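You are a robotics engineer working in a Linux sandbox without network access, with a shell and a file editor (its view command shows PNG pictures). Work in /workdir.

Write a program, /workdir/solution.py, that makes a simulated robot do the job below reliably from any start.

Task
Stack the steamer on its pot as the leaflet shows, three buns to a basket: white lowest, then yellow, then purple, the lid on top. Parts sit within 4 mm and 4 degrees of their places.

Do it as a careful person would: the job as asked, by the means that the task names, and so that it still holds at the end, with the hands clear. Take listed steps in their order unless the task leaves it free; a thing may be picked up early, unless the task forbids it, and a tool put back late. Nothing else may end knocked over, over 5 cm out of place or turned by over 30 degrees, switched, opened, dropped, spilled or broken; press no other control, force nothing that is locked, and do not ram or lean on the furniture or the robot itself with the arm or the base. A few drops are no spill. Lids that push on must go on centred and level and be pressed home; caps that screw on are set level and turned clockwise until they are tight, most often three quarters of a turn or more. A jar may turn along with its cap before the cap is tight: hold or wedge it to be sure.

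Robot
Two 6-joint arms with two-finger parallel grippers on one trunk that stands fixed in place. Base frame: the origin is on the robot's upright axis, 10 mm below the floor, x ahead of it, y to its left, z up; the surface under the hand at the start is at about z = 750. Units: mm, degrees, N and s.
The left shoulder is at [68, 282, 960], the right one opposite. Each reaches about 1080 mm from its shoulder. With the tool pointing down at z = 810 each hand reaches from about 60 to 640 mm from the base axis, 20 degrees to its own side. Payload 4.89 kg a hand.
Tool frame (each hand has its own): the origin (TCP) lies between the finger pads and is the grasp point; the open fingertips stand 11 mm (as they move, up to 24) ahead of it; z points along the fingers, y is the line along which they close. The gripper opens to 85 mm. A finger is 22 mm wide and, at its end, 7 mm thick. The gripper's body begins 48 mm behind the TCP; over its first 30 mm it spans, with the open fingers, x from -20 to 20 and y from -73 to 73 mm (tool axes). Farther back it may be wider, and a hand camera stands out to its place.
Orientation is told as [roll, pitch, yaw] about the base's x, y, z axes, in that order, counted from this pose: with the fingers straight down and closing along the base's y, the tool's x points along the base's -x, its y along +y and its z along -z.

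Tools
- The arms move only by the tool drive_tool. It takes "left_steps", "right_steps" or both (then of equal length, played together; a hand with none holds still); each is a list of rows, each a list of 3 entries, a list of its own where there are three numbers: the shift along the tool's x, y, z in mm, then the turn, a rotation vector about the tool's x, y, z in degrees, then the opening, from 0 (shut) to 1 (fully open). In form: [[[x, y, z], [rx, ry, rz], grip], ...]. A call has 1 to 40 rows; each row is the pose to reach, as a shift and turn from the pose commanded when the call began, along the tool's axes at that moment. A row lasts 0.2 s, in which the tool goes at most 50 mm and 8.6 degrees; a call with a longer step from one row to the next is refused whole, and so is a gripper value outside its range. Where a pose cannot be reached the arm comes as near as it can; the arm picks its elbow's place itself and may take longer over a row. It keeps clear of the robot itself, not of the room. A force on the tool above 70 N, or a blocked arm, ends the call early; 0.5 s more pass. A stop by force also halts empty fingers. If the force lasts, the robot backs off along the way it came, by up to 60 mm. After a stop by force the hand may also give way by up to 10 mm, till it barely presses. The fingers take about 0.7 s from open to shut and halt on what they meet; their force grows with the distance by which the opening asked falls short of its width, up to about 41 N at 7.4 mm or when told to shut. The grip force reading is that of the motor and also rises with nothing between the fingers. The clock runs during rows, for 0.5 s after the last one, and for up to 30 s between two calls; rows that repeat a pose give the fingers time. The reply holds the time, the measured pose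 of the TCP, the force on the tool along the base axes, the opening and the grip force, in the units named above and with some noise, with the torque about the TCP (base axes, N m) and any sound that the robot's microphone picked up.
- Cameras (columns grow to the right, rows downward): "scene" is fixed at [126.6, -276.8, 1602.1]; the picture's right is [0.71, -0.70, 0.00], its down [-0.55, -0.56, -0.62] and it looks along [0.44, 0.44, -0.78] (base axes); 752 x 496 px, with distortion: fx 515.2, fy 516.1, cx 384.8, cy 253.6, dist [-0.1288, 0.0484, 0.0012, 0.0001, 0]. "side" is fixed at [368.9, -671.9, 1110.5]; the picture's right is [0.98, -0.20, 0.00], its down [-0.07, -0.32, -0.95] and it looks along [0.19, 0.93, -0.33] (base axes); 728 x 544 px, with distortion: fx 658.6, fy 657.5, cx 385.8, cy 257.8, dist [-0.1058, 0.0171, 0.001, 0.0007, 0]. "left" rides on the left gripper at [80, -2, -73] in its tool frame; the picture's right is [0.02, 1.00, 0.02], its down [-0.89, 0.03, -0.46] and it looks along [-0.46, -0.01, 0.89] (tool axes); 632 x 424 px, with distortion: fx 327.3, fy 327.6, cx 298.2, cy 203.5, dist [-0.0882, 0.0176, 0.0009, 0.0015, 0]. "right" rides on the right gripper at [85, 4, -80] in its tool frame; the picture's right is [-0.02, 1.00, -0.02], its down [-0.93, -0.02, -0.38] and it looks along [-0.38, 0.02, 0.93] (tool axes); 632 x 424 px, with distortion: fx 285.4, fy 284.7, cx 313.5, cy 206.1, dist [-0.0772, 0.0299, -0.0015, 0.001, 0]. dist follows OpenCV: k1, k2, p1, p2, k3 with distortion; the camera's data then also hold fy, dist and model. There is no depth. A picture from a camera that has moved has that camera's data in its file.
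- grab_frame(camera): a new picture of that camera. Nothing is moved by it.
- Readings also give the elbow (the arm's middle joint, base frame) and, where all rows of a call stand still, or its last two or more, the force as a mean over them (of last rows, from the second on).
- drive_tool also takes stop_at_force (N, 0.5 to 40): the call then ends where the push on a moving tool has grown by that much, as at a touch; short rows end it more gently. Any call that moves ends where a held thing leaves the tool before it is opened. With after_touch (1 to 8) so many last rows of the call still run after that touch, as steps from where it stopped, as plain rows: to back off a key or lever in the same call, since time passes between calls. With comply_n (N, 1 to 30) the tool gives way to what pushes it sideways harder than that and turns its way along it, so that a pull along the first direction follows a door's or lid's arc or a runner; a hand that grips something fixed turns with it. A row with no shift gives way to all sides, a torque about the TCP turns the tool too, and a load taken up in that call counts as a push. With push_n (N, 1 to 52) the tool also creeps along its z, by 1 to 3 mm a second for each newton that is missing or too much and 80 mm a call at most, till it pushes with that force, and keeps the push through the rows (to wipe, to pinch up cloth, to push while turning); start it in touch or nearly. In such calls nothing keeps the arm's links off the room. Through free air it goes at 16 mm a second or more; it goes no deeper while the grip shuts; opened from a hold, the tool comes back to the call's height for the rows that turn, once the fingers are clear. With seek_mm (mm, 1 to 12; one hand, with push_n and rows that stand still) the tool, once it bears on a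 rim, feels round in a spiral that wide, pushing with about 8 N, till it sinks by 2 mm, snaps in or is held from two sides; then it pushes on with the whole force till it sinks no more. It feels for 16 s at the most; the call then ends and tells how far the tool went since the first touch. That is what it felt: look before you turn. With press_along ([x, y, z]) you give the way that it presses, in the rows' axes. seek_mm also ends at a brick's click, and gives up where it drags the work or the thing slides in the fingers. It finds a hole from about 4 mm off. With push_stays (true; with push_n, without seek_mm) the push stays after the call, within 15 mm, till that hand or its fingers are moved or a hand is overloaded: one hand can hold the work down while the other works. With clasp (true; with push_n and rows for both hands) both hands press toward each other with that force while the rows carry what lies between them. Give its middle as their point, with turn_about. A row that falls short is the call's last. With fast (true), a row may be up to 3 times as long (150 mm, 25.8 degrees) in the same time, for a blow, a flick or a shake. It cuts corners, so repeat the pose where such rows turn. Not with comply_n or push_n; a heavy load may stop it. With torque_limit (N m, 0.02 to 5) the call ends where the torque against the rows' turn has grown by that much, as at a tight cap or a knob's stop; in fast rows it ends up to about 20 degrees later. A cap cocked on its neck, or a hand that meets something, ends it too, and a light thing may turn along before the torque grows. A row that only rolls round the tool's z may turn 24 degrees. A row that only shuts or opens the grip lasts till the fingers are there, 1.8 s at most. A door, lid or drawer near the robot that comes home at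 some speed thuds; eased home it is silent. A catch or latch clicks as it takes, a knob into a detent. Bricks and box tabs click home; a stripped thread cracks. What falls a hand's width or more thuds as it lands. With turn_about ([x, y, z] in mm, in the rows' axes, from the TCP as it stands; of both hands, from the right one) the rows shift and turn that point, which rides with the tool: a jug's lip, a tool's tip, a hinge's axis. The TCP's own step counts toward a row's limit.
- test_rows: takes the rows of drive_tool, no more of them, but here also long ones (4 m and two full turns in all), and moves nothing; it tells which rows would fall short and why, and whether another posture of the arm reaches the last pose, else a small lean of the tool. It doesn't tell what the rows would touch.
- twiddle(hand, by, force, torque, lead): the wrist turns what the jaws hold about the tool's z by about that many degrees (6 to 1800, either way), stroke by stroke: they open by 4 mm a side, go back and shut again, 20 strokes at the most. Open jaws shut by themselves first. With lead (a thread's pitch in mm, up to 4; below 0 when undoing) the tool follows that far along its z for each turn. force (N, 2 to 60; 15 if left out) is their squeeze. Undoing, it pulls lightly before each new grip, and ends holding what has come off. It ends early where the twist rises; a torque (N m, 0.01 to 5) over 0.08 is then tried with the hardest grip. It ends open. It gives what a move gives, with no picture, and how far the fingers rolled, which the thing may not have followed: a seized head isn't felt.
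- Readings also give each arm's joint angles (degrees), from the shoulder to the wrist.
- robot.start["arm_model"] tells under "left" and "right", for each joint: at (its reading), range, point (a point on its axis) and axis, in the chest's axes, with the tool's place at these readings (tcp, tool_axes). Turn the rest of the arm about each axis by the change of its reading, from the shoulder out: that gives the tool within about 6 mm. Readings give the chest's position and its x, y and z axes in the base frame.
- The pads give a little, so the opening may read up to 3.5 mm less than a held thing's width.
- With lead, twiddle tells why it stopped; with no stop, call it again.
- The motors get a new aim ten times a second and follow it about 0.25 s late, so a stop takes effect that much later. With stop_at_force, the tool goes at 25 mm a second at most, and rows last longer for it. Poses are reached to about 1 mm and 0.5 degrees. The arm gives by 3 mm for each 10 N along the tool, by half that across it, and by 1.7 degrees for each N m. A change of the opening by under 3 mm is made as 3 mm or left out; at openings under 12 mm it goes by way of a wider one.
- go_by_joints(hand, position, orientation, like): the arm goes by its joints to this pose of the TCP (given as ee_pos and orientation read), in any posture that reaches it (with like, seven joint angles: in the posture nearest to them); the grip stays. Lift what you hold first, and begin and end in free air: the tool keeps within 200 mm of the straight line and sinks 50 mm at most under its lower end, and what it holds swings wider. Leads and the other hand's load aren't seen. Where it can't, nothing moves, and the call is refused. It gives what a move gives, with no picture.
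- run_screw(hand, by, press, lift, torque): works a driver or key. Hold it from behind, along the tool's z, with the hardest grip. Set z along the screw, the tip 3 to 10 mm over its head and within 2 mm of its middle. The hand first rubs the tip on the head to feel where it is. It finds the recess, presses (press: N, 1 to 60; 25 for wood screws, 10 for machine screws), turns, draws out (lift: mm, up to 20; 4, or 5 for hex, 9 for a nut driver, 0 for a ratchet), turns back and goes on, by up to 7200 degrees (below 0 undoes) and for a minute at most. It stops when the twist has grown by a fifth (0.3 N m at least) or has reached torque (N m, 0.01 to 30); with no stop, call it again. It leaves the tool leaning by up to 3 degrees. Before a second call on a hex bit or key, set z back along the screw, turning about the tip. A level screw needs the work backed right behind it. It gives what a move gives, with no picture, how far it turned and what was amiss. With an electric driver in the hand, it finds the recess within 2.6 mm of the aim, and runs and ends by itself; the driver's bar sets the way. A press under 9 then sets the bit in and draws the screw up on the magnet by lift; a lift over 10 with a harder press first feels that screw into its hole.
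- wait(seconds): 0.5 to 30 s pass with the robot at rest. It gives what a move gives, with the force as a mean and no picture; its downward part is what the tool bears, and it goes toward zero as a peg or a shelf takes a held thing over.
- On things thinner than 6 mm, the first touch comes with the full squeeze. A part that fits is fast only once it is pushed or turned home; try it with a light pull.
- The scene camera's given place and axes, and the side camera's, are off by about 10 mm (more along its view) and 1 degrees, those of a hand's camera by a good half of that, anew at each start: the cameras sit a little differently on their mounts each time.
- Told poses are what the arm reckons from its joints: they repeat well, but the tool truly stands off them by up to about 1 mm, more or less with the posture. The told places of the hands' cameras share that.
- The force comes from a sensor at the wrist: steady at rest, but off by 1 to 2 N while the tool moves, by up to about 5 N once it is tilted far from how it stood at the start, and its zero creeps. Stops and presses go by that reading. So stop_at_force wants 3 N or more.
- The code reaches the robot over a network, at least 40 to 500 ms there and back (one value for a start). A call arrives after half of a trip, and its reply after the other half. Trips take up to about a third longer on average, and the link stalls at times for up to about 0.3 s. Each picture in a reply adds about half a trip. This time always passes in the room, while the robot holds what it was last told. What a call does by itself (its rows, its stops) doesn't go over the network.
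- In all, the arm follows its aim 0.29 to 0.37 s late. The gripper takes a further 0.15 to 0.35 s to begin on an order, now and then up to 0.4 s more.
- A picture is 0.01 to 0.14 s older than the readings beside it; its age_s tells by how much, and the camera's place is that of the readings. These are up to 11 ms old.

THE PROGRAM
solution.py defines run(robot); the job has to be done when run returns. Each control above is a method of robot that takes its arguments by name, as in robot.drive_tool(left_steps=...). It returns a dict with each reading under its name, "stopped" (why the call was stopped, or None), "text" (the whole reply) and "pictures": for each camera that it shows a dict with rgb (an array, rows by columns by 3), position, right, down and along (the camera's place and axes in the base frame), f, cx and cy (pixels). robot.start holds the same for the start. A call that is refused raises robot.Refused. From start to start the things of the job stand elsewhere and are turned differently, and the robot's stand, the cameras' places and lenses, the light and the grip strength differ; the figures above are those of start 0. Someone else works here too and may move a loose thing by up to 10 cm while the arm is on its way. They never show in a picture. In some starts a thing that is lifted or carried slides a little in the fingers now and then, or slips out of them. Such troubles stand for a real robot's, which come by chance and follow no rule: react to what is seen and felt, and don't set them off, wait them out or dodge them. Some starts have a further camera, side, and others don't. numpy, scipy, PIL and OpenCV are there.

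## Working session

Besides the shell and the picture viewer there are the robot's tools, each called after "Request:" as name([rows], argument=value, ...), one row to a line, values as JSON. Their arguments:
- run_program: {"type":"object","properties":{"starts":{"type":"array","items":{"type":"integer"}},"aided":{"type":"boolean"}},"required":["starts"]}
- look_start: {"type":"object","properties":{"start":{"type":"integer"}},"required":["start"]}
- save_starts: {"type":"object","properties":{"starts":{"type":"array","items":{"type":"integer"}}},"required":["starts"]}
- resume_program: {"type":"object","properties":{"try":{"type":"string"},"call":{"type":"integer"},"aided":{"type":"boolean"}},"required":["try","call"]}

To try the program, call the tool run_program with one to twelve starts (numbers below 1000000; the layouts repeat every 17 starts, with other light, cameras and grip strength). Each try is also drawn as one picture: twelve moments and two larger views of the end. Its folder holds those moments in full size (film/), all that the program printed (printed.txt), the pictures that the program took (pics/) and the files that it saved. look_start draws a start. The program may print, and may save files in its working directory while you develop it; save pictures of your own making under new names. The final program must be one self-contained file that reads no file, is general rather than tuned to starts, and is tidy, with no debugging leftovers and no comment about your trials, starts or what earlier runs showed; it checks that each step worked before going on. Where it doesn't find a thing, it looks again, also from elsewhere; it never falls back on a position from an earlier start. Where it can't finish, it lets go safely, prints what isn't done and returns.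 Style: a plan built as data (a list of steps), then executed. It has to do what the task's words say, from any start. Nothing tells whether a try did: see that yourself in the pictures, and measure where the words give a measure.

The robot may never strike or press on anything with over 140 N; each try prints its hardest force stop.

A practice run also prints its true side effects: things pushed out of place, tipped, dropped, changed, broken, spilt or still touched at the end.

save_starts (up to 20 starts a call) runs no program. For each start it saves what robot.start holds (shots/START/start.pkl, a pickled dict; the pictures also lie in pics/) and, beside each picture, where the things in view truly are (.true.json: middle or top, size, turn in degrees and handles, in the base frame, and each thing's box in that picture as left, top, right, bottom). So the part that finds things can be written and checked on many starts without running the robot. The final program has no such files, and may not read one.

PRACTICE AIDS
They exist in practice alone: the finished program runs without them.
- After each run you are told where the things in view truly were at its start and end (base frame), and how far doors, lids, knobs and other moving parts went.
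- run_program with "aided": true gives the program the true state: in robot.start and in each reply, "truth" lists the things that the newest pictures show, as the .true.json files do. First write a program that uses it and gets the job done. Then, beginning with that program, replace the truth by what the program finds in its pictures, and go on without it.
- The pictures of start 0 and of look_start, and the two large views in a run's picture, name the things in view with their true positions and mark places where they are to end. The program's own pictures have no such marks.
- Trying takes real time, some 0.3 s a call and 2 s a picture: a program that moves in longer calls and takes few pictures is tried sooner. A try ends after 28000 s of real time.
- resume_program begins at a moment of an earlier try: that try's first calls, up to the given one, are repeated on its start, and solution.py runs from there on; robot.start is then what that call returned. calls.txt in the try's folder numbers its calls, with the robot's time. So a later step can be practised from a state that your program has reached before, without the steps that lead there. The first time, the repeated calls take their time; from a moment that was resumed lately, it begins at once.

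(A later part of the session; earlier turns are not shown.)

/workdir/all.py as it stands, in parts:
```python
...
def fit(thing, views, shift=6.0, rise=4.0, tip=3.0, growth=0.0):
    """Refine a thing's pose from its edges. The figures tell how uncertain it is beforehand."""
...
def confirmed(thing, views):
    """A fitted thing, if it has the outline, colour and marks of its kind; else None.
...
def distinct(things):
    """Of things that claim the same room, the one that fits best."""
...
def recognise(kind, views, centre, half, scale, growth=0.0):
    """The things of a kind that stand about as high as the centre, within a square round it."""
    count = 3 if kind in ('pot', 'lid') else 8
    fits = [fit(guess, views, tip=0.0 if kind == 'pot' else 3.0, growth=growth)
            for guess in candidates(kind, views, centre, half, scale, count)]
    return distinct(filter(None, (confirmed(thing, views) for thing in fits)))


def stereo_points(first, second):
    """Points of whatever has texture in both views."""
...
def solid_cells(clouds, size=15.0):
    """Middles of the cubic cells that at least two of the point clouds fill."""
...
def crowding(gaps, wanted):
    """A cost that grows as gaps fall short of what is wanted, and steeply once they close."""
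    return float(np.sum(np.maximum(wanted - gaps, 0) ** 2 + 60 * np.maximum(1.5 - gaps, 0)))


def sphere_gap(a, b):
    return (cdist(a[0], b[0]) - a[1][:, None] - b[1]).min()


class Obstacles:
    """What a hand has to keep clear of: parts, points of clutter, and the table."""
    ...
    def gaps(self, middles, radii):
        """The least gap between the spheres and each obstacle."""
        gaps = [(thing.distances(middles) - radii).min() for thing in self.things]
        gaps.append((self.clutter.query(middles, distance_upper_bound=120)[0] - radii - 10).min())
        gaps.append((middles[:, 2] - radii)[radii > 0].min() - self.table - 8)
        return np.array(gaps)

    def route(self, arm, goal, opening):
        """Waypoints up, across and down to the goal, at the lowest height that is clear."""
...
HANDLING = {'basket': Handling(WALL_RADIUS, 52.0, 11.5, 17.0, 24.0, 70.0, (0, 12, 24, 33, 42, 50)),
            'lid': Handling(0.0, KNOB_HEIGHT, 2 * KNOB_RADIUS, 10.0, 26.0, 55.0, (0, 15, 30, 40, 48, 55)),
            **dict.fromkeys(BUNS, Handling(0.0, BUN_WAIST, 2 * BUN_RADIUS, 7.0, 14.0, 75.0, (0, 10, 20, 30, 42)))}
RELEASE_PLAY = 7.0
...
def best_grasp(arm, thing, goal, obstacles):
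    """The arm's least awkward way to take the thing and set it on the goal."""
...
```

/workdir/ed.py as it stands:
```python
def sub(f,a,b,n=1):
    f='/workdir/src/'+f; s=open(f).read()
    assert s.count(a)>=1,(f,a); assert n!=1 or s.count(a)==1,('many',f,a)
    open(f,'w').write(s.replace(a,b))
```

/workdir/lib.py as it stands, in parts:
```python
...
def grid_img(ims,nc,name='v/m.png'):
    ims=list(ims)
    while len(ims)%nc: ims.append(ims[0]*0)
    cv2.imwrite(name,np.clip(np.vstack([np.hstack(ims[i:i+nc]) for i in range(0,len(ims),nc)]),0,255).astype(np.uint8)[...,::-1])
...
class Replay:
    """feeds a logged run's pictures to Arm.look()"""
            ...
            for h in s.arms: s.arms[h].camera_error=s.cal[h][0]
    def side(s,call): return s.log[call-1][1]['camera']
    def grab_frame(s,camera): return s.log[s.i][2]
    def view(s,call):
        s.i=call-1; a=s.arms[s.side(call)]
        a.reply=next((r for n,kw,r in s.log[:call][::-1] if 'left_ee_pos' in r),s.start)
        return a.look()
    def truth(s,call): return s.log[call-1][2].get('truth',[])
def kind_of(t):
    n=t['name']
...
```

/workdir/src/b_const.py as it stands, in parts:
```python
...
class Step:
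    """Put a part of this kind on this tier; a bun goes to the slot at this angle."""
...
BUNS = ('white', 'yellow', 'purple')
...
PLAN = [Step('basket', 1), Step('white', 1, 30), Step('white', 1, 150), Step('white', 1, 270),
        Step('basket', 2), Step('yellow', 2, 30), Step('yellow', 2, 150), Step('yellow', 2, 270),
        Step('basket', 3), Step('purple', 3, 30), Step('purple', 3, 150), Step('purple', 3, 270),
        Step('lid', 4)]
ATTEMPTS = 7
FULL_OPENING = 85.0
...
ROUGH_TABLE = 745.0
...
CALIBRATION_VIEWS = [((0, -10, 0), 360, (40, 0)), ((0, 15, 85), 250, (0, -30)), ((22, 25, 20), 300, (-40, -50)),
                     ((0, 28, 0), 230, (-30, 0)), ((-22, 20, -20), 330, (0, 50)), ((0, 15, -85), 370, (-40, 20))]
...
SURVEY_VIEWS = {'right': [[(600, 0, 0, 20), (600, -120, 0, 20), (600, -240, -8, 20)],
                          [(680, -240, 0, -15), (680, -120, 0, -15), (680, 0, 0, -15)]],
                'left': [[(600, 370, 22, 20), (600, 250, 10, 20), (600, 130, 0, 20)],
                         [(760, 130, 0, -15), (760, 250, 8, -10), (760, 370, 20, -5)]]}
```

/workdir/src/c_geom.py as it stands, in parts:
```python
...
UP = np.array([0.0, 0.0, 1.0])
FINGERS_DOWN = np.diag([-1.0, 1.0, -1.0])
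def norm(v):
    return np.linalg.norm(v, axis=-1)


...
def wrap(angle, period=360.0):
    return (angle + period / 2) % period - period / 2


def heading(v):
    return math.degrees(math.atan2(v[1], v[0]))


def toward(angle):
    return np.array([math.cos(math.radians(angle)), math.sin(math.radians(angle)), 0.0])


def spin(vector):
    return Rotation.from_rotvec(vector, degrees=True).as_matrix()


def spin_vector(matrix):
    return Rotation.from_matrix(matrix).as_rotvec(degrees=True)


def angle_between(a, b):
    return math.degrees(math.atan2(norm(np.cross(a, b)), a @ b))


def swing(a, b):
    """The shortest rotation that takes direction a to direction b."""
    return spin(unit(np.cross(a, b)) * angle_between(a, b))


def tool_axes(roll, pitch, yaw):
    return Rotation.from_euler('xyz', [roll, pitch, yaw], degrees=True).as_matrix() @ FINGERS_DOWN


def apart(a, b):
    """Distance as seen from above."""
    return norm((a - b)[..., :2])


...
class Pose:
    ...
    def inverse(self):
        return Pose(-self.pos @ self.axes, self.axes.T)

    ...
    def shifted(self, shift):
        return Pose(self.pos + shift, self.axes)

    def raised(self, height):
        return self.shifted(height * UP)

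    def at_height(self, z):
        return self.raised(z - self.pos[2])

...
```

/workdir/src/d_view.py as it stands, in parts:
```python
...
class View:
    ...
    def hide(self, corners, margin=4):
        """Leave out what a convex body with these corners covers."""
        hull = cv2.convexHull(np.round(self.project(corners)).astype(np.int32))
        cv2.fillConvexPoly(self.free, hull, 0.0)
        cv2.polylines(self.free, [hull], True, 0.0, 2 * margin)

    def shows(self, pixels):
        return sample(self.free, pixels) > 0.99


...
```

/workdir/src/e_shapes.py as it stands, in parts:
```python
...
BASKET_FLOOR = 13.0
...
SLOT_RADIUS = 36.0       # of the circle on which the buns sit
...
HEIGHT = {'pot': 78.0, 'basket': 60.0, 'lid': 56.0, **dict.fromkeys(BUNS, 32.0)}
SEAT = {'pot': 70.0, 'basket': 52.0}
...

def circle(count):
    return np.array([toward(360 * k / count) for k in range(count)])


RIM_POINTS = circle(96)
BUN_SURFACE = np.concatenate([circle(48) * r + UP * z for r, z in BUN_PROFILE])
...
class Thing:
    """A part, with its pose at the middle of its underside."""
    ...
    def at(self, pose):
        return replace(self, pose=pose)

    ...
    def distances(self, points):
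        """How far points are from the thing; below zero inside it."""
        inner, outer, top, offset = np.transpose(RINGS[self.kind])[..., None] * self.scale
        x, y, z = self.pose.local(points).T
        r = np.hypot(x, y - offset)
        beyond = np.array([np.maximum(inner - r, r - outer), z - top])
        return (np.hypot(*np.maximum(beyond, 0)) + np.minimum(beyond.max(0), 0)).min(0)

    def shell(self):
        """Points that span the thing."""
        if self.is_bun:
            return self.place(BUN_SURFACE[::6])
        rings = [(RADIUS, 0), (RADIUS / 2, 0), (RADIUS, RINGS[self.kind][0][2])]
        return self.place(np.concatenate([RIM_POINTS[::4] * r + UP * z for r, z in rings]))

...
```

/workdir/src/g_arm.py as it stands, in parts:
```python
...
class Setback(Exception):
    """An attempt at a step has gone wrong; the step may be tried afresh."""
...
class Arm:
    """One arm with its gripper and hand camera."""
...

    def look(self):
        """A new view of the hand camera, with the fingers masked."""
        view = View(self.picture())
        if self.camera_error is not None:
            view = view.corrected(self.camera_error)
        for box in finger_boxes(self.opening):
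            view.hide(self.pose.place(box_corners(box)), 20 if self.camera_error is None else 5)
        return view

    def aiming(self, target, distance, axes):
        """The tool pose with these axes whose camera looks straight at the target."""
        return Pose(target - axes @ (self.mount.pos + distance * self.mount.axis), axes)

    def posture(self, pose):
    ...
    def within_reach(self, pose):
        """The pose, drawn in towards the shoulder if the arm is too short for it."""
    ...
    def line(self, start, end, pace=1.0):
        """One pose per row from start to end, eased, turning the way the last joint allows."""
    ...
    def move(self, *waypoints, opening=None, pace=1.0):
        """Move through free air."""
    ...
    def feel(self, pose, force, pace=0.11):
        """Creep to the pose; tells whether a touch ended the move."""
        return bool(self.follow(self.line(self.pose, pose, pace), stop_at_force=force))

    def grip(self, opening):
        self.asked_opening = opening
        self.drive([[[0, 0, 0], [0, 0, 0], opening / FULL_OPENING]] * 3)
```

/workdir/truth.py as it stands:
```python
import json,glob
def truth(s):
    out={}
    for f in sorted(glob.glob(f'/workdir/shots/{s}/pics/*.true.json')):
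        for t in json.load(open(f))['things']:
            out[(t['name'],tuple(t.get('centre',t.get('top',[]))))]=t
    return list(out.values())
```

```bash
cd /workdir && cat > src/k_job.py <<'E'

# ---------------------------------------------------------------- the job

class Job:
    """What is known about the table, and the actions that change it."""

    def __init__(self, robot):
        self.arms = {side: Arm(robot, side) for side in ('right', 'left')}
        self.table = ROUGH_TABLE
        self.pot = None
        self.done = []    # the steps that pictures have confirmed
        self.loose = []   # the parts that are not in their places yet
        self.clutter = np.zeros((0, 3))
        self.surveys = 0
        self.unsure = True
        self.inspector = None  # the arm whose camera last measured the stack
        self.origin = None     # where the held part was picked up

    # ------------------------------------------------------------ knowledge

    def target(self, step):
        """The step's part as it is to sit in the stack."""
        place = UP * (SEAT['pot'] + SEAT['basket'] * (step.tier - 1))
        if step.kind in BUNS:
            place = place + UP * BASKET_FLOOR + toward(step.slot) * SLOT_RADIUS
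        return Thing(step.kind, self.pot.pose @ Pose(place * self.pot.scale, spin(UP * step.slot)), self.pot.scale)

    @property
    def stack(self):
        return [self.pot] + [self.target(step) for step in self.done] if self.pot else []

    @property
    def summit(self):
        return [thing for thing in self.stack if not thing.is_bun][-1]

    @property
    def obstacles(self):
        return Obstacles(self.stack + self.loose, self.clutter, self.table)

    def other(self, arm):
        return next(other for other in self.arms.values() if other is not arm)

    # ------------------------------------------------------------ getting about

    def travel(self, arm, goal, opening=None, watched=False):
        """Take a hand to the goal; the other one makes way, or turns to watch the stack."""
        waypoints = self.obstacles.route(arm, goal, FULL_OPENING)
        path = [pose for leg in zip([arm.pose] + waypoints, waypoints) for pose in arm.line(*leg)]
        swept = [np.concatenate(part) for part in zip(*(
            arm.spheres(pose, held=arm.held) for pose in path + [goal.raised(-80)]))]
        other = self.other(arm)
        if watched or sphere_gap(other.spheres(other.pose), swept) < 45:
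            self.stand_aside(other, swept, watched)
        arm.move(*waypoints, opening=opening, pace=0.7 if arm.held else 1.0)

    def stand_aside(self, arm, swept, watching):
        options, obstacles = [], self.obstacles
        for x, y in itertools.product(range(300, 661, 60), range(0, 561, 70)):
            place = np.array([x, y * arm.outward, self.table + 320])
            pose, cost = Pose(place, FINGERS_DOWN), 0.0
            if watching:
                pose = Pose(place, tool_axes(0, -33, heading(self.pot.middle - place)))
                cost = 0.3 * abs(apart(self.pot.middle, place) - 220)
            posture, spheres = arm.posture(pose), arm.spheres(pose)
            if posture.possible:
                gap = sphere_gap(spheres, swept)
                cost += crowding(np.r_[gap - 30, obstacles.gaps(*spheres)], 30) - 0.25 * min(gap, 160)
                options.append((cost + posture.exposure, pose))
        goal = min(options, key=lambda option: option[0])[1]
        arm.move(*obstacles.route(arm, goal, FULL_OPENING), opening=FULL_OPENING)

    # ------------------------------------------------------------ looking

    def calibrate(self, arm):
        centre, views = np.array([520.0, arm.outward * 80, self.table]), []
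        for angles, distance, offset in CALIBRATION_VIEWS:
            self.travel(arm, arm.aiming(centre + [*offset, 0], distance, tool_axes(*angles)), FULL_OPENING)
            views.append(arm.look())
        error, table, agreeing = calibrate(views, centre)
        if agreeing < 150:
            raise Setback(f'the {arm.side} camera saw too little of the table')
        arm.camera_error = error
        self.table = table if self.other(arm).camera_error is None else (table + self.table) / 2

    def survey(self):
        """Look over the whole table, each time from slightly other places, and find every part anew."""
        offset = toward(137.5 * self.surveys) * [70, 30, 0] * min(self.surveys, 1)
        self.surveys += 1
        views, clouds = [], []
        for side, arm in self.arms.items():
            if arm.camera_error is None:
                self.calibrate(arm)
            for row in SURVEY_VIEWS[side]:
                for x, y, roll, pitch in row:
                    self.travel(arm, Pose(offset + [x, y, self.table + 345], tool_axes(roll, pitch, 0)), FULL_OPENING)
                    views.append(arm.look(self.other(arm)))
                clouds += [stereo_points(*pair) for pair in zip(views[-len(row):], views[1 - len(row):])]
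        self.take_stock(views)
        cells = solid_cells(clouds)
        self.clutter = cells[(cells[:, 2] > self.table + 25) & (cells[:, 2] < self.table + 300)]
        for thing in self.stack + self.loose:
            near = apart(self.clutter, thing.middle) < thing.radius
            self.clutter = self.clutter[~near & (thing.distances(self.clutter) > 30)]
        self.unsure, self.inspector = False, None

    def take_stock(self, views):
        centre, half = np.array([750.0, 150.0, self.table]), 700
        if self.pot is None:
            pots = recognise('pot', views, centre, half, 1.0, growth=5)
            if not pots:
                raise Setback('the pot was not seen')
            parts = pots[:1] + recognise('basket', views, centre + 6 * UP, half, pots[0].scale, growth=3)
            turn = spin(UP * 180 * (pots[0].pose.axes[0, 1] < 0))
            self.pot = replace(pots[0].turned(turn), scale=np.mean([part.scale for part in parts]))
        else:
            self.locate_stack(views, 250)
        found = []
        for kind in {step.kind for step in PLAN if step not in self.done}:
            found += recognise(kind, views, centre + 6 * UP, half, self.pot.scale)
        self.loose = distinct(t for t in found if apart(t.middle, self.pot.middle) > self.pot.radius)

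    def find_again(self, thing, views, half=130):
        """The thing as the views show it, where it was or nearby; None if they do not."""
        level = thing.kind == 'pot'
        again = confirmed(fit(thing, views, shift=4, rise=3, tip=0 if level else 2), views)
        if again is not None or half == 0:
            return again
        others = [t for t in self.stack + self.loose if t.kind == thing.kind and apart(t.middle, thing.middle) > 5]
        fresh = [new for new in recognise(thing.kind, views, thing.pose.pos, half, thing.scale)
                 if all(norm(new.middle - t.middle) > 15 for t in others)]
        return min(fresh, key=lambda new: apart(new.middle, thing.middle), default=None)

    def locate_stack(self, views, half=130, tolerance=0.0):
        """Bring the stack's pose up to date from its topmost part."""
        expected = self.summit
        seen = self.find_again(expected, views, half)
        if seen is None or abs(seen.middle[2] - expected.middle[2]) > 20:
            raise Setback('the stack was not seen')
        shift, turn = seen.middle - expected.middle, misturn(seen, expected)
        if norm(shift) > tolerance:
            turned = seen.kind == 'pot' or (norm(shift) > 6 and abs(turn) > 2)
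            self.pot = self.pot.at(self.pot.pose.shifted(shift)).turned(spin(UP * turn * turned))

    def overview(self, arm, thing):
        """Two views down onto a thing."""
        views, obstacles = [], self.obstacles
        bearing = arm.posture(Pose(thing.top, FINGERS_DOWN)).bearing
        for roll in (-12, 12):
            poses = [arm.within_reach(arm.aiming(thing.top, 200, tool_axes(roll, pitch, bearing)))
                     for pitch in (12, 2, -8, -18)]
            goal = next((pose for pose in poses if arm.posture(pose).slack > 12), poses[-1])
            self.travel(arm, goal, FULL_OPENING)
            views.append(arm.look())
        return views

    def inspect(self, arm):
        """Look into the stack, and keep as done only what sits in its place."""
        views = self.overview(arm, self.summit)
        self.locate_stack(views)
        self.inspector = arm
        steps = [step for step in PLAN if step.kind in BUNS and Step('basket', step.tier) in self.done][-3:]
        if self.summit.kind != 'basket':
            return
        floor = self.summit.place(UP * BASKET_FLOOR)
        inside = lambda bun: bun.is_bun and apart(bun.middle, floor) < self.pot.radius
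        buns = list(filter(inside, recognise(steps[0].kind, views, floor, 90, self.pot.scale)))
        self.done = [step for step in self.done if step not in steps]
        for step in steps:
            for bun in buns:
                if sits(bun, self.target(step)):
                    self.done.append(step)
                    buns.remove(bun)
                    break
        self.loose = [thing for thing in self.loose if not inside(thing)] + buns

    def inspect_seat(self, arm, step):
        """Check that a basket or the lid has gone home."""
        target = self.target(step)
        views = self.overview(arm, target)
        seen = confirmed(fit(target, views, shift=5, rise=5, tip=4), views)
        if seen is None:
            raise Setback(f'the {step.kind} was not seen on the stack')
        if sits(seen, target):
            self.done.append(step)
        else:
            self.loose.append(seen)

    # ------------------------------------------------------------ handling

    def choose(self, step):
        """The part to use for a step, and the grasp for it."""
        things = [thing for thing in self.loose if thing.kind == step.kind]
        if not things:
            raise Setback('the part was not seen')
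        things.sort(key=lambda thing: apart(thing.middle, self.pot.middle))
        if apart(things[0].middle, self.pot.middle) < self.pot.radius:
            things = things[:1]
        options, goal, obstacles = [], self.target(step).pose, self.obstacles
        for extra, side in zip((0, 30), ('right', 'left') if step.kind in BUNS else ('left', 'right')):
            for thing in things:
                grasp = best_grasp(self.arms[side], thing, goal, obstacles)
                if grasp.cost < 45:
                    return thing, grasp
                options.append((grasp.cost + extra, thing, grasp))
        cost, thing, grasp = min(options, key=lambda option: option[0])
        if cost > 600:
            raise Setback('no hand can get at the part')
        return thing, grasp

    def approach(self, step):
        """Hover over a part for the step until a fresh picture agrees with the plan."""
        for _ in range(4):
            thing, grasp = self.choose(step)
            arm, handling = grasp.arm, HANDLING[step.kind]
            self.travel(arm, grasp.pick.raised(handling.hover), handling.width * thing.scale + handling.play)
            views, largest = [arm.look()], 0.0
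            hold = thing.pose.inverse() @ grasp.pick
            for near in self.loose:
                if near is thing or near.distances(grasp.pick.pos[None])[0] < 60:
                    again = self.find_again(near, views)
                    if again is None and near is thing:
                        raise Setback('the part is no longer where it was')
                    if again is not None:
                        largest = max(largest, norm(again.middle - near.middle))
                        near.pose = again.pose
            if largest < 6:
                return thing, replace(grasp, pick=thing.pose @ hold)
        raise Setback('the part does not stay in one place')

    def pick_up(self, thing, grasp):
        arm, handling = grasp.arm, HANDLING[thing.kind]
        arm.move(grasp.pick.raised(40), pace=0.5)
        if arm.feel(grasp.pick, 6.0):
            if arm.pose.pos[2] - grasp.pick.pos[2] > 4:
                arm.failures.append(grasp.pick)
                raise Setback('the fingers met something on the way down')
            arm.move(arm.pose.raised(3))
        arm.grip(0.0)
        if not -4.5 < arm.opening - handling.width * thing.scale < 4.5:
            raise Setback(f'the fingers closed to {arm.opening:.0f} mm')
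        arm.hold(thing)
        self.loose.remove(thing)
        self.origin = thing.pose
        arm.move(arm.pose.raised(handling.hover), pace=0.4)

    def check_hold(self, arm):
        """Measure how the part sits in the fingers. Returns the view, with the part masked."""
        view = arm.look()
        fits = (fit(arm.load(), [view], shift, shift, tip) for shift, tip in ((2.5, 2.5), (6, 9)))
        load = max(fits, key=lambda thing: thing.support)
        if load.support < 0.5:
            raise Setback('the part was not seen in the fingers')
        arm.hold(load)
        view.hide(load.shell())
        return view

    def set_down(self, step, grasp):
        arm, handling = grasp.arm, HANDLING[step.kind]
        covers = not arm.held.is_bun
        self.travel(arm, grasp.place.raised(handling.hover), watched=covers)
        view = self.check_hold(arm)
        if covers:
            self.locate_stack([self.other(arm).look(arm)], tolerance=5.0)
        else:
            self.locate_stack([view])
        above = seating(arm, self.target(step).pose)
        if apart(above.pos, arm.pose.pos) > 15:
            self.travel(arm, above.raised(handling.hover))
        arm.move(above.raised(handling.hover - 20), pace=0.5)
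        if arm.feel(above.raised(14), 6.0):
            raise Setback('the part met something on the way down')
        self.check_hold(arm)
        seat = seating(arm, self.target(step).pose)
        arm.move(seat.raised(12), pace=0.3)
        arm.feel(seat.raised(-3), 4.0, pace=0.035)
        self.release(arm)

    def release(self, arm):
        handling = HANDLING[arm.held.kind]
        arm.grip(arm.opening + (RELEASE_PLAY + 1 if arm.held.is_bun else handling.play))
        arm.held = None
        arm.move(arm.pose.raised(handling.hover), pace=0.4)

    def attempt(self, step):
        if self.unsure:
            self.free_hands()
            self.survey()
            self.inspect(self.arms['left'])
            if step in self.done:
                return
        if step.kind not in BUNS and not any(apart(t.middle, self.pot.middle) < 60 for t in self.loose):
            self.inspect(self.arms['left'])
            if step is not next(s for s in PLAN if s not in self.done):
                return
        thing, grasp = self.approach(step)
        self.pick_up(thing, grasp)
        self.set_down(step, grasp)
        if thing.is_bun:
            self.inspect(grasp.arm)
        else:
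            self.inspect_seat(grasp.arm, step)

    def free_hands(self):
        """Put back what is held, and lift the hands clear."""
        for arm in self.arms.values():
            if arm.held and arm.opening > 0.5 * HANDLING[arm.held.kind].width:
                self.travel(arm, (self.origin @ arm.held.pose.inverse()).raised(60))
                arm.feel((self.origin @ arm.held.pose.inverse()).raised(-5), 4.0)
                self.release(arm)
            arm.held = None
            arm.grip(min(arm.opening + 8, FULL_OPENING))
            arm.move(arm.pose.at_height(max(arm.pose.pos[2], self.table + 330)), pace=0.5)


def misturn(thing, target):
    """How far a thing is turned from a target that looks the same after half a turn."""
    return wrap(heading(thing.pose.axes[:, 0]) - heading(target.pose.axes[:, 0]), 180)


def sits(thing, target):
    off = thing.middle - target.middle
    if thing.is_bun:
        return norm(off[:2]) < 2.8 and abs(off[2]) < 5
    square = thing.kind == 'lid' or abs(misturn(thing, target)) < 2.8
    return square and norm(off[:2]) < 3.2 and abs(off[2]) < 3.5 and thing.tilt < 1.8


def seating(arm, goal):
    """The tool pose that sets the held thing level on the goal."""
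    level = arm.load().turned(swing(arm.load().pose.axis, UP) if not arm.held.is_bun else np.eye(3))
    if level.kind == 'basket':
        level = level.turned(spin(-UP * misturn(level, level.at(goal))))
    return Pose(goal.pos, level.pose.axes) @ arm.held.pose.inverse()


def run(robot):
    job, tries = Job(robot), Counter()
    while True:
        left = [step for step in PLAN if step not in job.done]
        if not left or tries[left[0]] == ATTEMPTS:
            break
        tries[left[0]] += 1
        try:
            job.attempt(left[0])
        except (Setback, robot.Refused) as trouble:
            print(f'{left[0]}: {trouble}')
            job.unsure = True
    job.free_hands()
    print('Not done: ' + ', '.join(map(str, left)) if left else 'The steamer is stacked.')
E
python3 - <<'E'
from ed import sub
for t,c in enumerate(('white','yellow','purple'),1):
    sub('b_const.py',f"Step('{c}', {t}, 30), Step('{c}', {t}, 150), Step('{c}', {t}, 270)",f"Step('{c}', {t}, 270), Step('{c}', {t}, 30), Step('{c}', {t}, 150)")
sub('g_arm.py','''    def look(self):
        """A new view of the hand camera, with the fingers masked."""''','''    def look(self, other=None):
        """A new view of the hand camera, with the fingers, and the other arm if given, masked."""''')
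sub('g_arm.py','''is None else 5)
''','''is None else 5)
        if other:
            for middle, radius in zip(*other.spheres(other.pose, other.opening)):
                view.hide_ball(middle, max(radius, 6.0))
            if other.held:
                view.hide(other.load().shell())
''')
sub('d_view.py','''    def shows(self, pixels):''','''    def hide_ball(self, middle, radius):
        if angle_between(middle - self.pos, self.axes[:, 2]) < 65:
            self.hide(middle + radius * circle(12) @ swing(UP, middle - self.pos).T)

    def shows(self, pixels):''')
s='''def circle(count):
    return np.array([toward(360 * k / count) for k in range(count)])


'''
sub('e_shapes.py',s,''); sub('c_geom.py','def spin(vector)',s+'def spin(vector)')
E
cat > dev_trace.py <<'E'

import pickle, traceback, time as _time
np.set_printoptions(suppress=True,precision=1,linewidth=200)
class Recorder:
    def __init__(s, robot):
        s.r=robot; s.start=robot.start; s.Refused=robot.Refused; s.log=[]; s.truth=[]; s.t=0; s.lines=[]
    def say(s,*a): s.lines.append(f'{len(s.log)} {s.t:.0f}s '+' '.join(f'{x:.2f}' if isinstance(x,float) else str(x) for x in a))
    def __getattr__(s, name):
        def call(**kw):
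            r=getattr(s.r,name)(**kw); s.t=r.get('time_s',s.t)
            q=dict(r); q['pictures']={c:{**p,'rgb':cv2.imencode('.png',p['rgb'])[1]} for c,p in r.get('pictures',{}).items()}
            s.log.append((name,kw,q))
            if name=='grab_frame': s.truth=r.get('truth',[])
            if r.get('stopped') and 'as much as' not in r['stopped']: s.say('STOP',r['stopped'])
            return r
        return call
    def err(s,th):
        T=[t for t in s.truth if 'centre' in t and 'board' not in t['name'] and th.kind in t['name']]
        if not T: return ''
        c=th.place(UP*HEIGHT[th.kind]/2); t=min(T,key=lambda t:norm(c-t['centre']))
        return f"| err {c-t['centre']} tilt {th.tilt:.1f}/{t['tilt']}"+(f" yaw {wrap(heading(th.pose.axes[:,0])-t['yaw'],180):.1f}" if th.kind in('pot','basket') else '')
_run=run
def _rpy(p): return Rotation.from_matrix(p.axes@FINGERS_DOWN).as_euler('xyz',degrees=True).round()
def run(robot):
    rec=Recorder(robot); G=globals(); states={}
    def hook(owner,name,after=None,before=None):
        f=owner[name] if owner is G else getattr(owner,name,None)
        if f is None: return
        def g(*a,**k):
            b=before(*a,**k) if before else None
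            r=f(*a,**k)
            if after: after(r,b,*a,**k)
            return r
        if owner is G: G[name]=g
        else: setattr(owner,name,g)
    def snap(j): states[len(rec.log)]=dict(table=j.table,clutter=j.clutter,cal={h:a.camera_error for h,a in j.arms.items()},things=[(t.kind,t.pose.pos,t.pose.axes,t.scale) for t in j.stack+j.loose+[a.load() for a in j.arms.values() if a.held]])
    G['print']=lambda *a:rec.say('PRINT',*a)
    hook(Job,'attempt',before=lambda j,s:(rec.say('== ',s,s.slot),snap(j)))
    hook(Job,'survey',lambda r,b,j:(snap(j),rec.say('survey',j.table,round(j.pot.scale*1000),j.pot.pose.pos,''.join(sorted(t.kind[0] for t in j.loose)),len(j.clutter))))
    hook(Job,'choose',lambda r,b,*a:rec.say('choose',r[0].middle.round(),r[1].arm.side,round(r[1].cost),_rpy(r[1].pick),_rpy(r[1].place)))
    hook(Job,'approach',lambda r,b,*a:rec.say('approach',r[0].middle,rec.err(r[0])))
    hook(Job,'check_hold',lambda r,b,j,a:(snap(j),rec.say('hold',a.held.middle-b.middle,spin_vector(a.held.pose.axes@b.pose.axes.T),a.held.support,rec.err(a.load()))),lambda j,a:(snap(j),a.held)[1])
    hook(Job,'locate_stack',lambda r,b,j,*a,**k:rec.say('stack',j.pot.middle-b.middle,misturn(j.pot,b),rec.err(j.summit)),lambda j,*a,**k:j.pot)
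    hook(Job,'find_again',lambda r,b,j,t,*a,**k:rec.say(' again',t.kind,*((r.middle-t.middle,r.support,rec.err(r)) if r else ['NONE'])))
    hook(G,'sits',lambda r,b,t,g,*a:(norm(t.middle-g.middle)<20 or not t.is_bun) and rec.say('sits' if r else 'MISSED',t.kind,t.middle-g.middle,t.support,misturn(t,g) if t.kind=='basket' else '',rec.err(t)))
    hook(Arm,'feel',lambda r,b,a,p,*x,**k:rec.say('feel',r,a.pose.pos-p.pos,np.array(a.reply[a.side+'_force'])-b),lambda a,*x,**k:a.reply[a.side+'_force'])
    hook(Arm,'grip',lambda r,b,a,o:rec.say('grip',float(o),a.opening,a.reply[a.side+'_finger_force'],np.array(a.reply[a.side+'_force'])-b),lambda a,*x,**k:a.reply[a.side+'_force'])
    try:
        if 'dev_before' in G: dev_before(rec)
        _run(rec)
    except Exception: rec.say('CRASH',traceback.format_exc())
    finally:
        pickle.dump((rec.start,rec.log),open('log.pkl','wb')); pickle.dump(states,open('states.pkl','wb'))
        open('trace.txt','w').write('\n'.join(rec.lines)+'\n')
E
cat > mk.sh <<'E'
#!/bin/bash
cd /workdir; cat src/*.py "$@" > solution.py; python3 -c "import solution" && wc -l solution.py
E
chmod +x mk.sh; echo "ATTEMPTS=2" > dev_two.py; ./mk.sh dev_trace.py dev_two.py
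```

```text
1351 solution.py
```

Request:
run_program(starts=[0,7], aided=true)

```text
start 0: the program ran to its end; ended at 221 s after 130 calls; force stops 0; side effects: none; picture: runs/008_start0/film.png
truly, at the start (base frame, mm): steamer pot middle [571.0, 146.0, 787.0], turned -108.0 degrees; bamboo steamer basket middle [743.0, 553.0, 787.0], turned 101.0 degrees; frozen white bun middle [602.0, -69.0, 772.0], turned -79.0 degrees; frozen white bun middle [609.0, -171.0, 772.0], turned -3.0 degrees; frozen white bun middle [582.0, 22.0, 772.0], turned 179.0 degrees; bamboo steamer basket middle [485.0, 524.0, 786.0], turned -159.0 degrees; frozen yellow bun middle [485.0, -64.0, 768.0], turned -52.0 degrees; frozen yellow bun middle [701.0, -79.0, 772.0], turned 97.0 degrees; frozen yellow bun middle [695.0, -176.0, 772.0], turned -27.0 degrees; bamboo steamer basket middle [734.0, 367.0, 787.0], turned 15.0 degrees; frozen purple bun middle [483.0, -202.0, 765.0], turned -72.0 degrees; frozen purple bun middle [529.0, 18.0, 772.0], turned 35.0 degrees; frozen purple bun middle [711.0, 20.0, 772.0], turned -91.0 degrees; bamboo steamer lid middle [554.0, 364.0, 785.0], turned -143.0 degrees; green bun board middle [619.0, -78.0, 754.0], turned -97.0 degrees; tea towel middle [664.0, -332.0, 774.0], its own corners [[639.0, -256.0, 751.0], [594.0, -329.0, 761.0], [715.0, -391.0, 773.0], [662.0, -386.0, 819.0]], 15% lying open
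truly, at the end (base frame, mm): steamer pot middle [571.0, 146.0, 787.0], turned -108.0 degrees; bamboo steamer basket middle [743.0, 553.0, 787.0], turned 101.0 degrees; frozen white bun middle [602.0, -69.0, 772.0], turned -79.0 degrees; frozen white bun middle [609.0, -171.0, 772.0], turned -3.0 degrees; frozen white bun middle [582.0, 22.0, 772.0], turned 179.0 degrees; bamboo steamer basket middle [485.0, 524.0, 786.0], turned -159.0 degrees; frozen yellow bun middle [485.0, -64.0, 768.0], turned -52.0 degrees; frozen yellow bun middle [701.0, -79.0, 772.0], turned 97.0 degrees; frozen yellow bun middle [695.0, -176.0, 772.0], turned -27.0 degrees; bamboo steamer basket middle [733.0, 367.0, 787.0], turned 14.0 degrees; frozen purple bun middle [483.0, -202.0, 765.0], turned -72.0 degrees; frozen purple bun middle [529.0, 18.0, 772.0], turned 35.0 degrees; frozen purple bun middle [711.0, 20.0, 772.0], turned -91.0 degrees; bamboo steamer lid middle [554.0, 364.0, 785.0], turned -143.0 degrees; bun steamer leaflet middle [864.0, 22.0, 883.0], turned -92.0 degrees; green bun board middle [619.0, -78.0, 754.0], turned -97.0 degrees

start 7: the program ran to its end; ended at 220 s after 125 calls; force stops 0; side effects: none; picture: runs/008_start7/film.png
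truly, at the start (base frame, mm): steamer pot middle [632.0, 117.0, 786.0], turned -78.0 degrees; bamboo steamer basket middle [602.0, 323.0, 784.0], turned -139.0 degrees; frozen white bun middle [603.0, -46.0, 768.0], turned -160.0 degrees; frozen white bun middle [774.0, -80.0, 768.0], turned 1.0 degrees; frozen white bun middle [738.0, -138.0, 768.0], turned -15.0 degrees; bamboo steamer basket middle [621.0, 522.0, 784.0], turned -80.0 degrees; frozen yellow bun middle [677.0, -25.0, 768.0], turned -40.0 degrees; frozen yellow bun middle [672.0, -115.0, 768.0], turned -116.0 degrees; frozen yellow bun middle [749.0, -228.0, 768.0], turned -121.0 degrees; bamboo steamer basket middle [781.0, 315.0, 784.0], turned -25.0 degrees; frozen purple bun middle [548.0, -202.0, 768.0], turned 40.0 degrees; frozen purple bun middle [535.0, -92.0, 768.0], turned 33.0 degrees; frozen purple bun middle [651.0, -203.0, 768.0], turned -133.0 degrees; bamboo steamer lid middle [797.0, 492.0, 782.0], turned -95.0 degrees; tea towel middle [694.0, -368.0, 768.0], its own corners [[671.0, -291.0, 745.0], [625.0, -364.0, 755.0], [745.0, -428.0, 766.0], [692.0, -423.0, 813.0]], 15% lying open; green bun board middle [654.0, -131.0, 748.0], turned -95.0 degrees
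truly, at the end (base frame, mm): steamer pot middle [632.0, 117.0, 786.0], turned -78.0 degrees; bamboo steamer basket middle [631.0, 117.0, 851.0], turned -77.0 degrees; frozen white bun middle [594.0, 109.0, 851.0], turned -148.0 degrees; frozen white bun middle [774.0, -80.0, 768.0], turned 1.0 degrees; frozen white bun middle [738.0, -138.0, 768.0], turned -15.0 degrees; bamboo steamer basket middle [621.0, 522.0, 784.0], turned -80.0 degrees; frozen yellow bun middle [677.0, -25.0, 768.0], turned -40.0 degrees; frozen yellow bun middle [672.0, -115.0, 768.0], turned -116.0 degrees; frozen yellow bun middle [749.0, -228.0, 768.0], turned -121.0 degrees; bamboo steamer basket middle [781.0, 315.0, 784.0], turned -25.0 degrees; frozen purple bun middle [548.0, -202.0, 768.0], turned 40.0 degrees; frozen purple bun middle [535.0, -92.0, 768.0], turned 33.0 degrees; frozen purple bun middle [651.0, -203.0, 768.0], turned -133.0 degrees; bamboo steamer lid middle [797.0, 492.0, 782.0], turned -95.0 degrees; green bun board middle [654.0, -131.0, 748.0], turned -95.0 degrees; bun steamer leaflet middle [931.0, 0.0, 876.0], turned -95.0 degrees
```

```bash
cd /workdir; cat runs/008_start0/trace.txt; echo; cat runs/008_start7/trace.txt
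```

```text
0 0s ==  basket on tier 1 0.00
1 1s grip 85.00 85.10 0.10 [0.  0.  0.1]
3 4s grip 85.00 85.10 0.00 [0.1 0.  0.2]
53 81s survey 750.17 946 [569.7 146.5 750.1] bbblpppwwwyyy 605
57 96s  again pot [ 0.2 -0.1 -0.4] 0.91 | err [-1.1  0.4 -0.4] tilt 0.0/0 yaw -0.2
57 96s stack [ 0.2 -0.1 -0.4] -0.18 | err [-1.1  0.4 -0.4] tilt 0.0/0 yaw -0.2
61 100s  again pot [ 0.1 -0.  -0. ] 0.91 | err [-0.9  0.4 -0.4] tilt 0.0/0 yaw -0.4
61 100s stack [ 0.1 -0.  -0. ] -0.20 | err [-0.9  0.4 -0.4] tilt 0.0/0 yaw -0.4
61 100s choose [733. 367. 798.] left 4 [  0.   0. -15.] [ 0. -0. 42.]
63 103s  again basket [ 0.  -0.1  0.5] 0.85 | err [-0.9  0.2  0.2] tilt 0.3/0 yaw -1.1
63 103s approach [733.1 367.2 798.6] | err [-0.9  0.2  0.2] tilt 0.3/0 yaw -1.1
65 108s feel False [0.4 0.  0. ] [0.  0.3 0.1]
66 110s grip 0.00 10.90 41.00 [ 0.4 -0.2  0.2]
70 119s hold [-1.   0.7 -1.4] [-1.2 -0.1 -0. ] 0.96 | err [-0.7 -0.5  0.8] tilt 0.8/1 yaw -0.0
71 119s  again pot NONE
71 119s PRINT basket on tier 1: the stack was not seen
71 119s ==  basket on tier 1 0.00
72 121s grip 85.00 85.10 0.00 [ 0.  -0.3  0.2]
75 130s feel True [-0.1 -0.3  5. ] [0.9 0.7 0.9]
76 132s grip 34.90 35.60 0.00 [-0.3 -0.3  0. ]
78 136s grip 43.60 43.70 0.20 [0.3 0.3 0.1]
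104 168s  again pot [-0.3  0.1  0.2] 0.84 | err [-1.2  0.5 -0.2] tilt 0.0/0 yaw -0.0
104 168s stack [-0.3  0.1  0.2] 0.42 | err [-1.2  0.5 -0.2] tilt 0.0/0 yaw -0.0
104 168s survey 750.17 946 [569.8 146.5 749.9] bbblpppwwwyyy 515
108 179s  again pot [ 0.3 -0.2 -0.3] 0.90 | err [-0.9  0.2 -0.5] tilt 0.0/0 yaw -0.2
108 179s stack [ 0.3 -0.2 -0.3] -0.16 | err [-0.9  0.2 -0.5] tilt 0.0/0 yaw -0.2
112 183s  again pot [-0.1 -0.1  0. ] 0.89 | err [-0.9  0.2 -0.5] tilt 0.0/0 yaw -0.4
112 183s stack [-0.1 -0.1  0. ] -0.19 | err [-0.9  0.2 -0.5] tilt 0.0/0 yaw -0.4
112 183s choose [732. 367. 798.] left 4 [  0.   0. -16.] [ 0. -0. 42.]
114 186s  again basket [ 0.2 -0.   0.4] 0.85 | err [-1.5  0.2  0.1] tilt 0.3/0 yaw -0.5
114 186s approach [732.6 367.2 798.5] | err [-1.5  0.2  0.1] tilt 0.3/0 yaw -0.5
116 190s feel False [-0.1  0.   0.3] [-0.2  0.1  0. ]
117 192s grip 0.00 10.90 40.80 [ 0.  -0.7  0.2]
121 202s hold [-0.2  0.5 -1.5] [-0.9  0.   0. ] 0.96 | err [-1.   0.5  0.2] tilt 1.0/1 yaw -0.2
122 202s  again pot NONE
122 202s PRINT basket on tier 1: the stack was not seen
123 204s grip 85.00 85.10 0.10 [-0.3  0.2  0.2]
126 212s feel True [-0.5 -0.1  5.4] [-0.2  0.2  1.6]
127 214s grip 34.90 35.60 0.00 [-0.2 -0.1 -0.8]
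129 218s grip 43.60 43.70 0.00 [0.  0.  0.2]
130 221s PRINT Not done: basket on tier 1, white bun in basket 1, white bun in basket 1, white bun in basket 1, basket on tier 2, yellow bun in basket 2, yellow bun in basket 2, yellow bun in basket 2, basket on tier 3, purple bun in basket 3, purple bun in basket 3, purple bun in basket 3, lid on tier 4

0 0s ==  basket on tier 1 0.00
1 1s grip 85.00 85.20 0.10 [0.1 0.  0.1]
3 4s grip 85.00 85.20 0.00 [-0.2  0.   0.5]
53 86s survey 743.98 1067 [632.2 117.1 745.5] bbblpppwwwyyy 414
57 101s  again pot [ 0.  -0.3 -1.2] 0.91 | err [ 0.3 -0.2 -0.1] tilt 0.0/0 yaw 0.0
57 101s stack [ 0.  -0.3 -1.2] -0.24 | err [ 0.3 -0.2 -0.1] tilt 0.0/0 yaw 0.0
61 106s  again pot [-0.   0.2  0.1] 0.90 | err [ 0.3 -0.1  0. ] tilt 0.0/0 yaw 0.4
61 106s stack [-0.   0.2  0.1] 0.44 | err [ 0.3 -0.1  0. ] tilt 0.0/0 yaw 0.4
61 106s choose [602. 323. 798.] left 1 [  0.   0. -34.] [ 0. -0. 27.]
63 109s  again basket [-0.3 -0.1 -0.6] 0.95 | err [-0.1 -0.1  0.7] tilt 0.2/0 yaw -0.6
63 109s approach [601.9 322.9 797.5] | err [-0.1 -0.1  0.7] tilt 0.2/0 yaw -0.6
65 114s feel False [0.2 0.1 0. ] [-0.2  0.9  0. ]
66 116s grip 0.00 12.00 34.30 [-0.6 -0.2 -0.3]
70 126s hold [ 0.5  1.2 -0.9] [-0.9 -0.1  0. ] 0.97 | err [-0.2  0.7 -0.1] tilt 0.9/1 yaw -0.2
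71 126s  again pot [ 0.3  1.4 -0.8] 0.97 | err [ 0.6  1.3 -0.7] tilt 0.0/0 yaw 0.6
71 126s stack [0. 0. 0.] 0.00 | err [ 0.3 -0.1  0. ] tilt 0.0/0 yaw 0.4
73 130s feel False [ 0.4  0.3 -0.5] [ 0.3 -0.2  0.6]
74 130s hold [-0.3 -0.2 -0. ] [-0.1  0.2 -0. ] 0.97 | err [0.4 0.1 0.1] tilt 0.6/1 yaw -0.3
76 135s feel True [-0.1 -0.1  2.9] [-0.1  0.4  1.6]
77 137s grip 36.00 36.40 0.10 [-0.5 -0.8 -0.6]
82 144s MISSED basket [-0.7 -0.1  0.3] 0.92 3.03 | err [0.6 0.  0.5] tilt 0.7/0 yaw 2.5
82 144s ==  basket on tier 1 0.00
82 144s choose [632. 117. 864.] left 33 [  0.   0. -30.] [  0.   0. -33.]
84 147s  again basket [-0.4  0.1  0.3] 0.93 | err [0.2 0.  0.8] tilt 0.1/0 yaw 1.4
84 147s approach [631.2 117.  864.6] | err [0.2 0.  0.8] tilt 0.1/0 yaw 1.4
86 152s feel False [-0.4 -0.3  0.4] [-1.   0.3  0.2]
87 153s grip 0.00 10.80 34.10 [ 0.8 -0.8  0. ]
91 158s hold [1.3 0.7 0.3] [-0.9 -0.1 -0. ] 0.97 | err [ 0.8  1.1 -0. ] tilt 0.9/0 yaw 0.3
92 158s  again pot [ 0.2  1.5 -0.8] 0.97 | err [ 0.5  1.4 -0.8] tilt 0.0/0 yaw 0.8
92 158s stack [0. 0. 0.] 0.00 | err [ 0.3 -0.1  0. ] tilt 0.0/0 yaw 0.4
94 162s feel False [ 0.6 -0.9  0.2] [-0.7  0.   0.4]
95 162s hold [ 0.   0.3 -0.1] [-0.4  0.2 -0. ] 0.95 | err [ 0.3  1.2 -0.3] tilt 0.5/0 yaw 0.3
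97 167s feel False [0.5 0.6 1.2] [-1.3 -0.7  1.6]
98 169s grip 34.80 34.80 0.10 [ 1.  -0.4 -0.8]
103 176s sits basket [-0.5 -0.2  0.5] 0.90 2.17 | err [ 0.6 -0.2  0.7] tilt 0.6/0 yaw 1.6
103 176s ==  white bun in basket 1 270
103 176s choose [603. -45. 765.] right 15 [ 0. 20.  0.] [ 0. 20. 12.]
106 184s  again yellow [-1.  -0.4  1.3] 0.95 | err [-0.7 -0.4  2.7] tilt 0.0/0
106 184s  again white [-0.7 -0.3  1. ] 0.95 | err [-0.4  0.3  2.3] tilt 0.0/0
106 184s approach [602.6 -45.7 766.1] | err [-0.4  0.3  2.3] tilt 0.0/0
108 189s feel False [ 0.2  0.2 -0.1] [0.  0.5 0. ]
109 191s grip 0.00 44.40 35.20 [-0.2 -0.5 -0.1]
113 199s hold [-0.1 -0.3  0.2] [0. 0. 0.] 0.90 | err [-0.6 -0.   1.9] tilt 0.3/0
113 199s  again basket [-1.2 -0.3  1.3] 0.92 | err [ 0.1 -0.4  1.5] tilt 0.3/0 yaw 4.8
113 199s stack [-1.2 -0.3  1.3] 0.00 | err [ 0.1 -0.4  1.5] tilt 0.0/0 yaw -0.6
115 203s feel False [-0.7 -0.   0.7] [ 0.2 -0.1  0.2]
116 203s hold [-0.2  0.   0. ] [-0. -0. -0.] 0.93 | err [-0.1 -0.6  2. ] tilt 0.5/1
118 208s feel True [0.  0.  4.5] [-0.1 -0.2  0.9]
119 210s grip 52.40 52.80 0.10 [ 0.1  0.2 -0.8]
121 214s STOP stopped in row 3 (left hand): the arm was blocked; the commanded pose is now the measured one
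121 214s PRINT white bun in basket 1: the left hand was stopped: stopped in row 3 (left hand): the arm was blocked; the commanded pose is now the measured one
121 214s ==  white bun in basket 1 270
122 215s grip 60.80 60.80 0.10 [ 0.1 -0.1  0.2]
123 217s PRINT white bun in basket 1: the right hand fell short
124 219s grip 68.80 68.80 0.10 [0.  0.2 0.1]
125 220s CRASH Traceback (most recent call last):
  File "solution.py", line 1346, in run
    _run(rec)
    ~~~~^^^^^
  File "solution.py", line 1295, in run
    job.free_hands()
    ~~~~~~~~~~~~~~^^
  File "solution.py", line 1259, in free_hands
    arm.move(arm.pose.at_height(max(arm.pose.pos[2], self.table + 330)), pace=0.5)
    ~~~~~~~~^^^^^^^^^^^^^^^^^^^^^^^^^^^^^^^^^^^^^^^^^^^^^^^^^^^^^^^^^^^^^^^^^^^^^^
  File "solution.py", line 826, in move
    raise Setback(f'the {self.side} hand fell short')
<run_path>.Setback: the right hand fell short
```

```bash
cd /workdir && python3 - <<'E'
s=open('lib.py').read()
s=s.replace("""    def side(s,call)""","""        f=s.dir+'/states.pkl'
        if os.path.exists(f):
            s.states=pickle.load(open(f,'rb'))
            for h in s.arms: s.arms[h].camera_error=s.states[max(s.states)]['cal'][h]
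    def state(s,call): return s.states[max(k for k in s.states if k<=call)]
    def things(s,call): return [Thing(k,Pose(p,a),sc) for k,p,a,sc in s.state(call)['things']]
    def side(s,call)""")
s=s.replace("""    def grab_frame(s,camera): return s.log[s.i][2]
    def view(s,call):
        s.i=call-1; a=s.arms[s.side(call)]
        a.reply=next((r for n,kw,r in s.log[:call][::-1] if 'left_ee_pos' in r),s.start)
        return a.look()""","""    def grab_frame(s,camera):
        p=s.log[s.i][2]['pictures'][camera]
        return {'pictures':{camera:p if p['rgb'].ndim==3 else {**p,'rgb':cv2.imdecode(p['rgb'],1)}}}
    def view(s,call,other=False):
        s.i=call-1; a=s.arms[s.side(call)]
        for b in s.arms.values(): b.reply=next((r for n,kw,r in s.log[:call][::-1] if 'left_ee_pos' in r),s.start)
        return a.look([b for b in s.arms.values() if b is not a][0] if other else None)""")
open('lib.py','w').write(s)
E
cat > lm.py <<'E'
from lib import *
R=Replay(sys.argv[1]); K=R.calls; sc=float(sys.argv[3]); ims=[]
for i in eval(sys.argv[2]):
    if i not in K: continue
    v=R.view(i,True); im=(v.rgb-12)*1.2
    edge=cv2.morphologyEx(v.free,cv2.MORPH_GRADIENT,np.ones((2,2)))>0; im[edge]=(0,255,255)
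    im=cv2.resize(np.clip(im,0,255).astype(np.uint8),(int(632*sc),int(424*sc)),interpolation=cv2.INTER_CUBIC if sc>1 else cv2.INTER_AREA)
    cv2.putText(im,f"{i} {R.side(i)}",(5,15),0,.5,(255,255,0),1); ims.append(im)
grid_img(ims,int(sys.argv[4]))
E
cat > lc.py <<'E'
import sys,pickle,glob
st,L=pickle.load(open(sorted(glob.glob('/workdir/runs/'+sys.argv[1]))[-1]+'/log.pkl','rb'))
for i in range(int(sys.argv[2]),int(sys.argv[3])+1):
    n,kw,r=L[i-1]
    if n=='grab_frame': print(i,'look',kw['camera']); continue
    h='left' if 'left_steps' in kw else 'right'
    print(i,h,len(kw.get(h+'_steps',[])),r['time_s'],r[h+'_ee_pos'],r[h+'_orientation'],r[h+'_force'],r[h+'_opening'],[round(x) for x in r[h+'_joint angles']],r['text'].split('time_s')[0][:230].replace('\n',' '))
E
python3 lc.py 008_start7 104 125; python3 lc.py 008_start0 66 71; python3 lm.py 008_start0 '[59,61,63,70,71]' .8 3
```

```text
104 left 9 178.7 [600.4, 279.9, 1063.8] [-0.4, 0.1, -0.2] [-0.7, -0.4, 0.3] 84.8 [0, 8, 0, 93, 101, 90, 0] 
105 right 22 183.9 [608.4, -45.4, 854.0] [-0.1, 20.1, -0.1] [-0.2, -0.6, 1.4] 59.2 [20, 40, 0, 76, 97, 83, 19] 
106 look right
107 right 3 185.8 [607.9, -45.9, 820.7] [-0.2, 20.2, -0.1] [-0.2, -0.9, 1.3] 59.2 [20, 42, 0, 77, 100, 83, 19] 
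108 right 10 188.6 [608.0, -45.5, 780.4] [0.3, 19.9, 0.0] [-0.2, -0.4, 1.3] 59.2 [20, 45, 0, 79, 106, 83, 19] 
109 right 3 190.6 [608.0, -45.6, 780.6] [0.3, 19.8, 0.0] [-0.4, -0.9, 1.2] 44.4 [20, 45, 0, 79, 106, 83, 19] 
110 right 6 192.6 [607.4, -45.8, 855.5] [0.3, 19.9, 0.0] [-0.4, -0.3, 0.0] 44.4 [20, 40, 0, 76, 97, 83, 19] 
111 left 10 195.6 [360.1, -0.5, 1062.1] [0.5, -0.1, 0.2] [-0.4, 0.0, 0.5] 84.8 [40, 2, 0, 100, 102, 90, 40] 
112 right 13 199.0 [599.7, 110.6, 935.4] [0.0, 20.0, 12.4] [-0.1, 0.1, 1.1] 44.4 [32, 51, 0, 43, 76, 83, 19] 
113 look right
114 right 2 200.6 [599.3, 109.7, 916.2] [-0.1, 20.0, 12.8] [-0.4, -0.3, 0.7] 44.4 [32, 52, 0, 45, 78, 84, 18] 
115 right 10 203.4 [598.1, 110.0, 876.6] [-0.1, 20.1, 12.3] [-0.2, -0.4, 0.9] 44.4 [32, 53, 0, 49, 83, 83, 19] 
116 look right
117 right 2 205.1 [599.1, 109.5, 873.0] [-0.1, 20.0, 12.3] [-0.3, -0.3, 1.2] 44.4 [32, 53, 0, 49, 83, 83, 19] 
118 right 10 207.9 [598.8, 110.0, 863.5] [-0.1, 20.0, 12.3] [-0.4, -0.5, 2.1] 44.4 [32, 53, 0, 50, 84, 83, 19] 
119 right 3 209.7 [598.8, 110.0, 863.5] [-0.1, 20.0, 12.3] [-0.3, -0.3, 1.3] 52.8 [32, 53, 0, 50, 84, 83, 19] 
120 right 6 211.9 [598.8, 110.2, 938.6] [-0.1, 20.0, 12.3] [-0.2, -0.3, 0.6] 52.8 [32, 51, 0, 43, 75, 83, 19] 
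121 left 3 213.5 [307.9, -0.2, 1062.8] [0.4, 0.0, 0.3] [0.1, 1.0, 0.4] 84.8 [44, -2, 0, 104, 101, 90, 44] 
122 right 3 215.2 [598.6, 109.8, 938.5] [0.0, 20.0, 12.4] [-0.1, -0.4, 0.8] 60.8 [32, 51, 0, 43, 75, 83, 19] 
123 right 8 217.3 [598.1, 109.8, 1040.0] [0.0, 20.0, 12.4] [-0.3, -0.7, 0.5] 60.8 [32, 53, 0, 25, 59, 83, 19] 
124 right 3 218.9 [598.9, 110.3, 1040.0] [0.0, 20.0, 12.4] [-0.3, -0.5, 0.6] 68.8 [32, 53, 0, 25, 59, 83, 19] 
125 right 3 219.9 [598.8, 110.4, 1040.0] [0.0, 20.0, 12.4] [0.0, -0.8, 0.8] 68.8 [32, 53, 0, 25, 59, 83, 19] 
66 left 3 109.5 [714.2, 300.0, 815.4] [-0.1, 0.2, -16.4] [0.2, 0.6, 0.5] 10.9 [-1, 36, 0, 93, 129, 90, -18] 
67 left 5 111.3 [713.8, 299.7, 885.2] [-0.1, 0.2, -16.4] [-0.2, 0.7, -1.5] 10.9 [-1, 30, 0, 90, 120, 90, -18] 
68 right 17 115.6 [660.3, -70.8, 1070.1] [-0.1, -33.1, 112.5] [-0.3, 0.9, -0.5] 85.1 [8, 26, 0, 71, 88, 58, -107] 
69 left 15 119.3 [617.0, 94.6, 942.9] [-0.4, 0.1, 41.7] [-0.2, 1.3, -0.9] 10.9 [18, 24, 0, 91, 115, 90, 60] 
70 look left
71 look right
```

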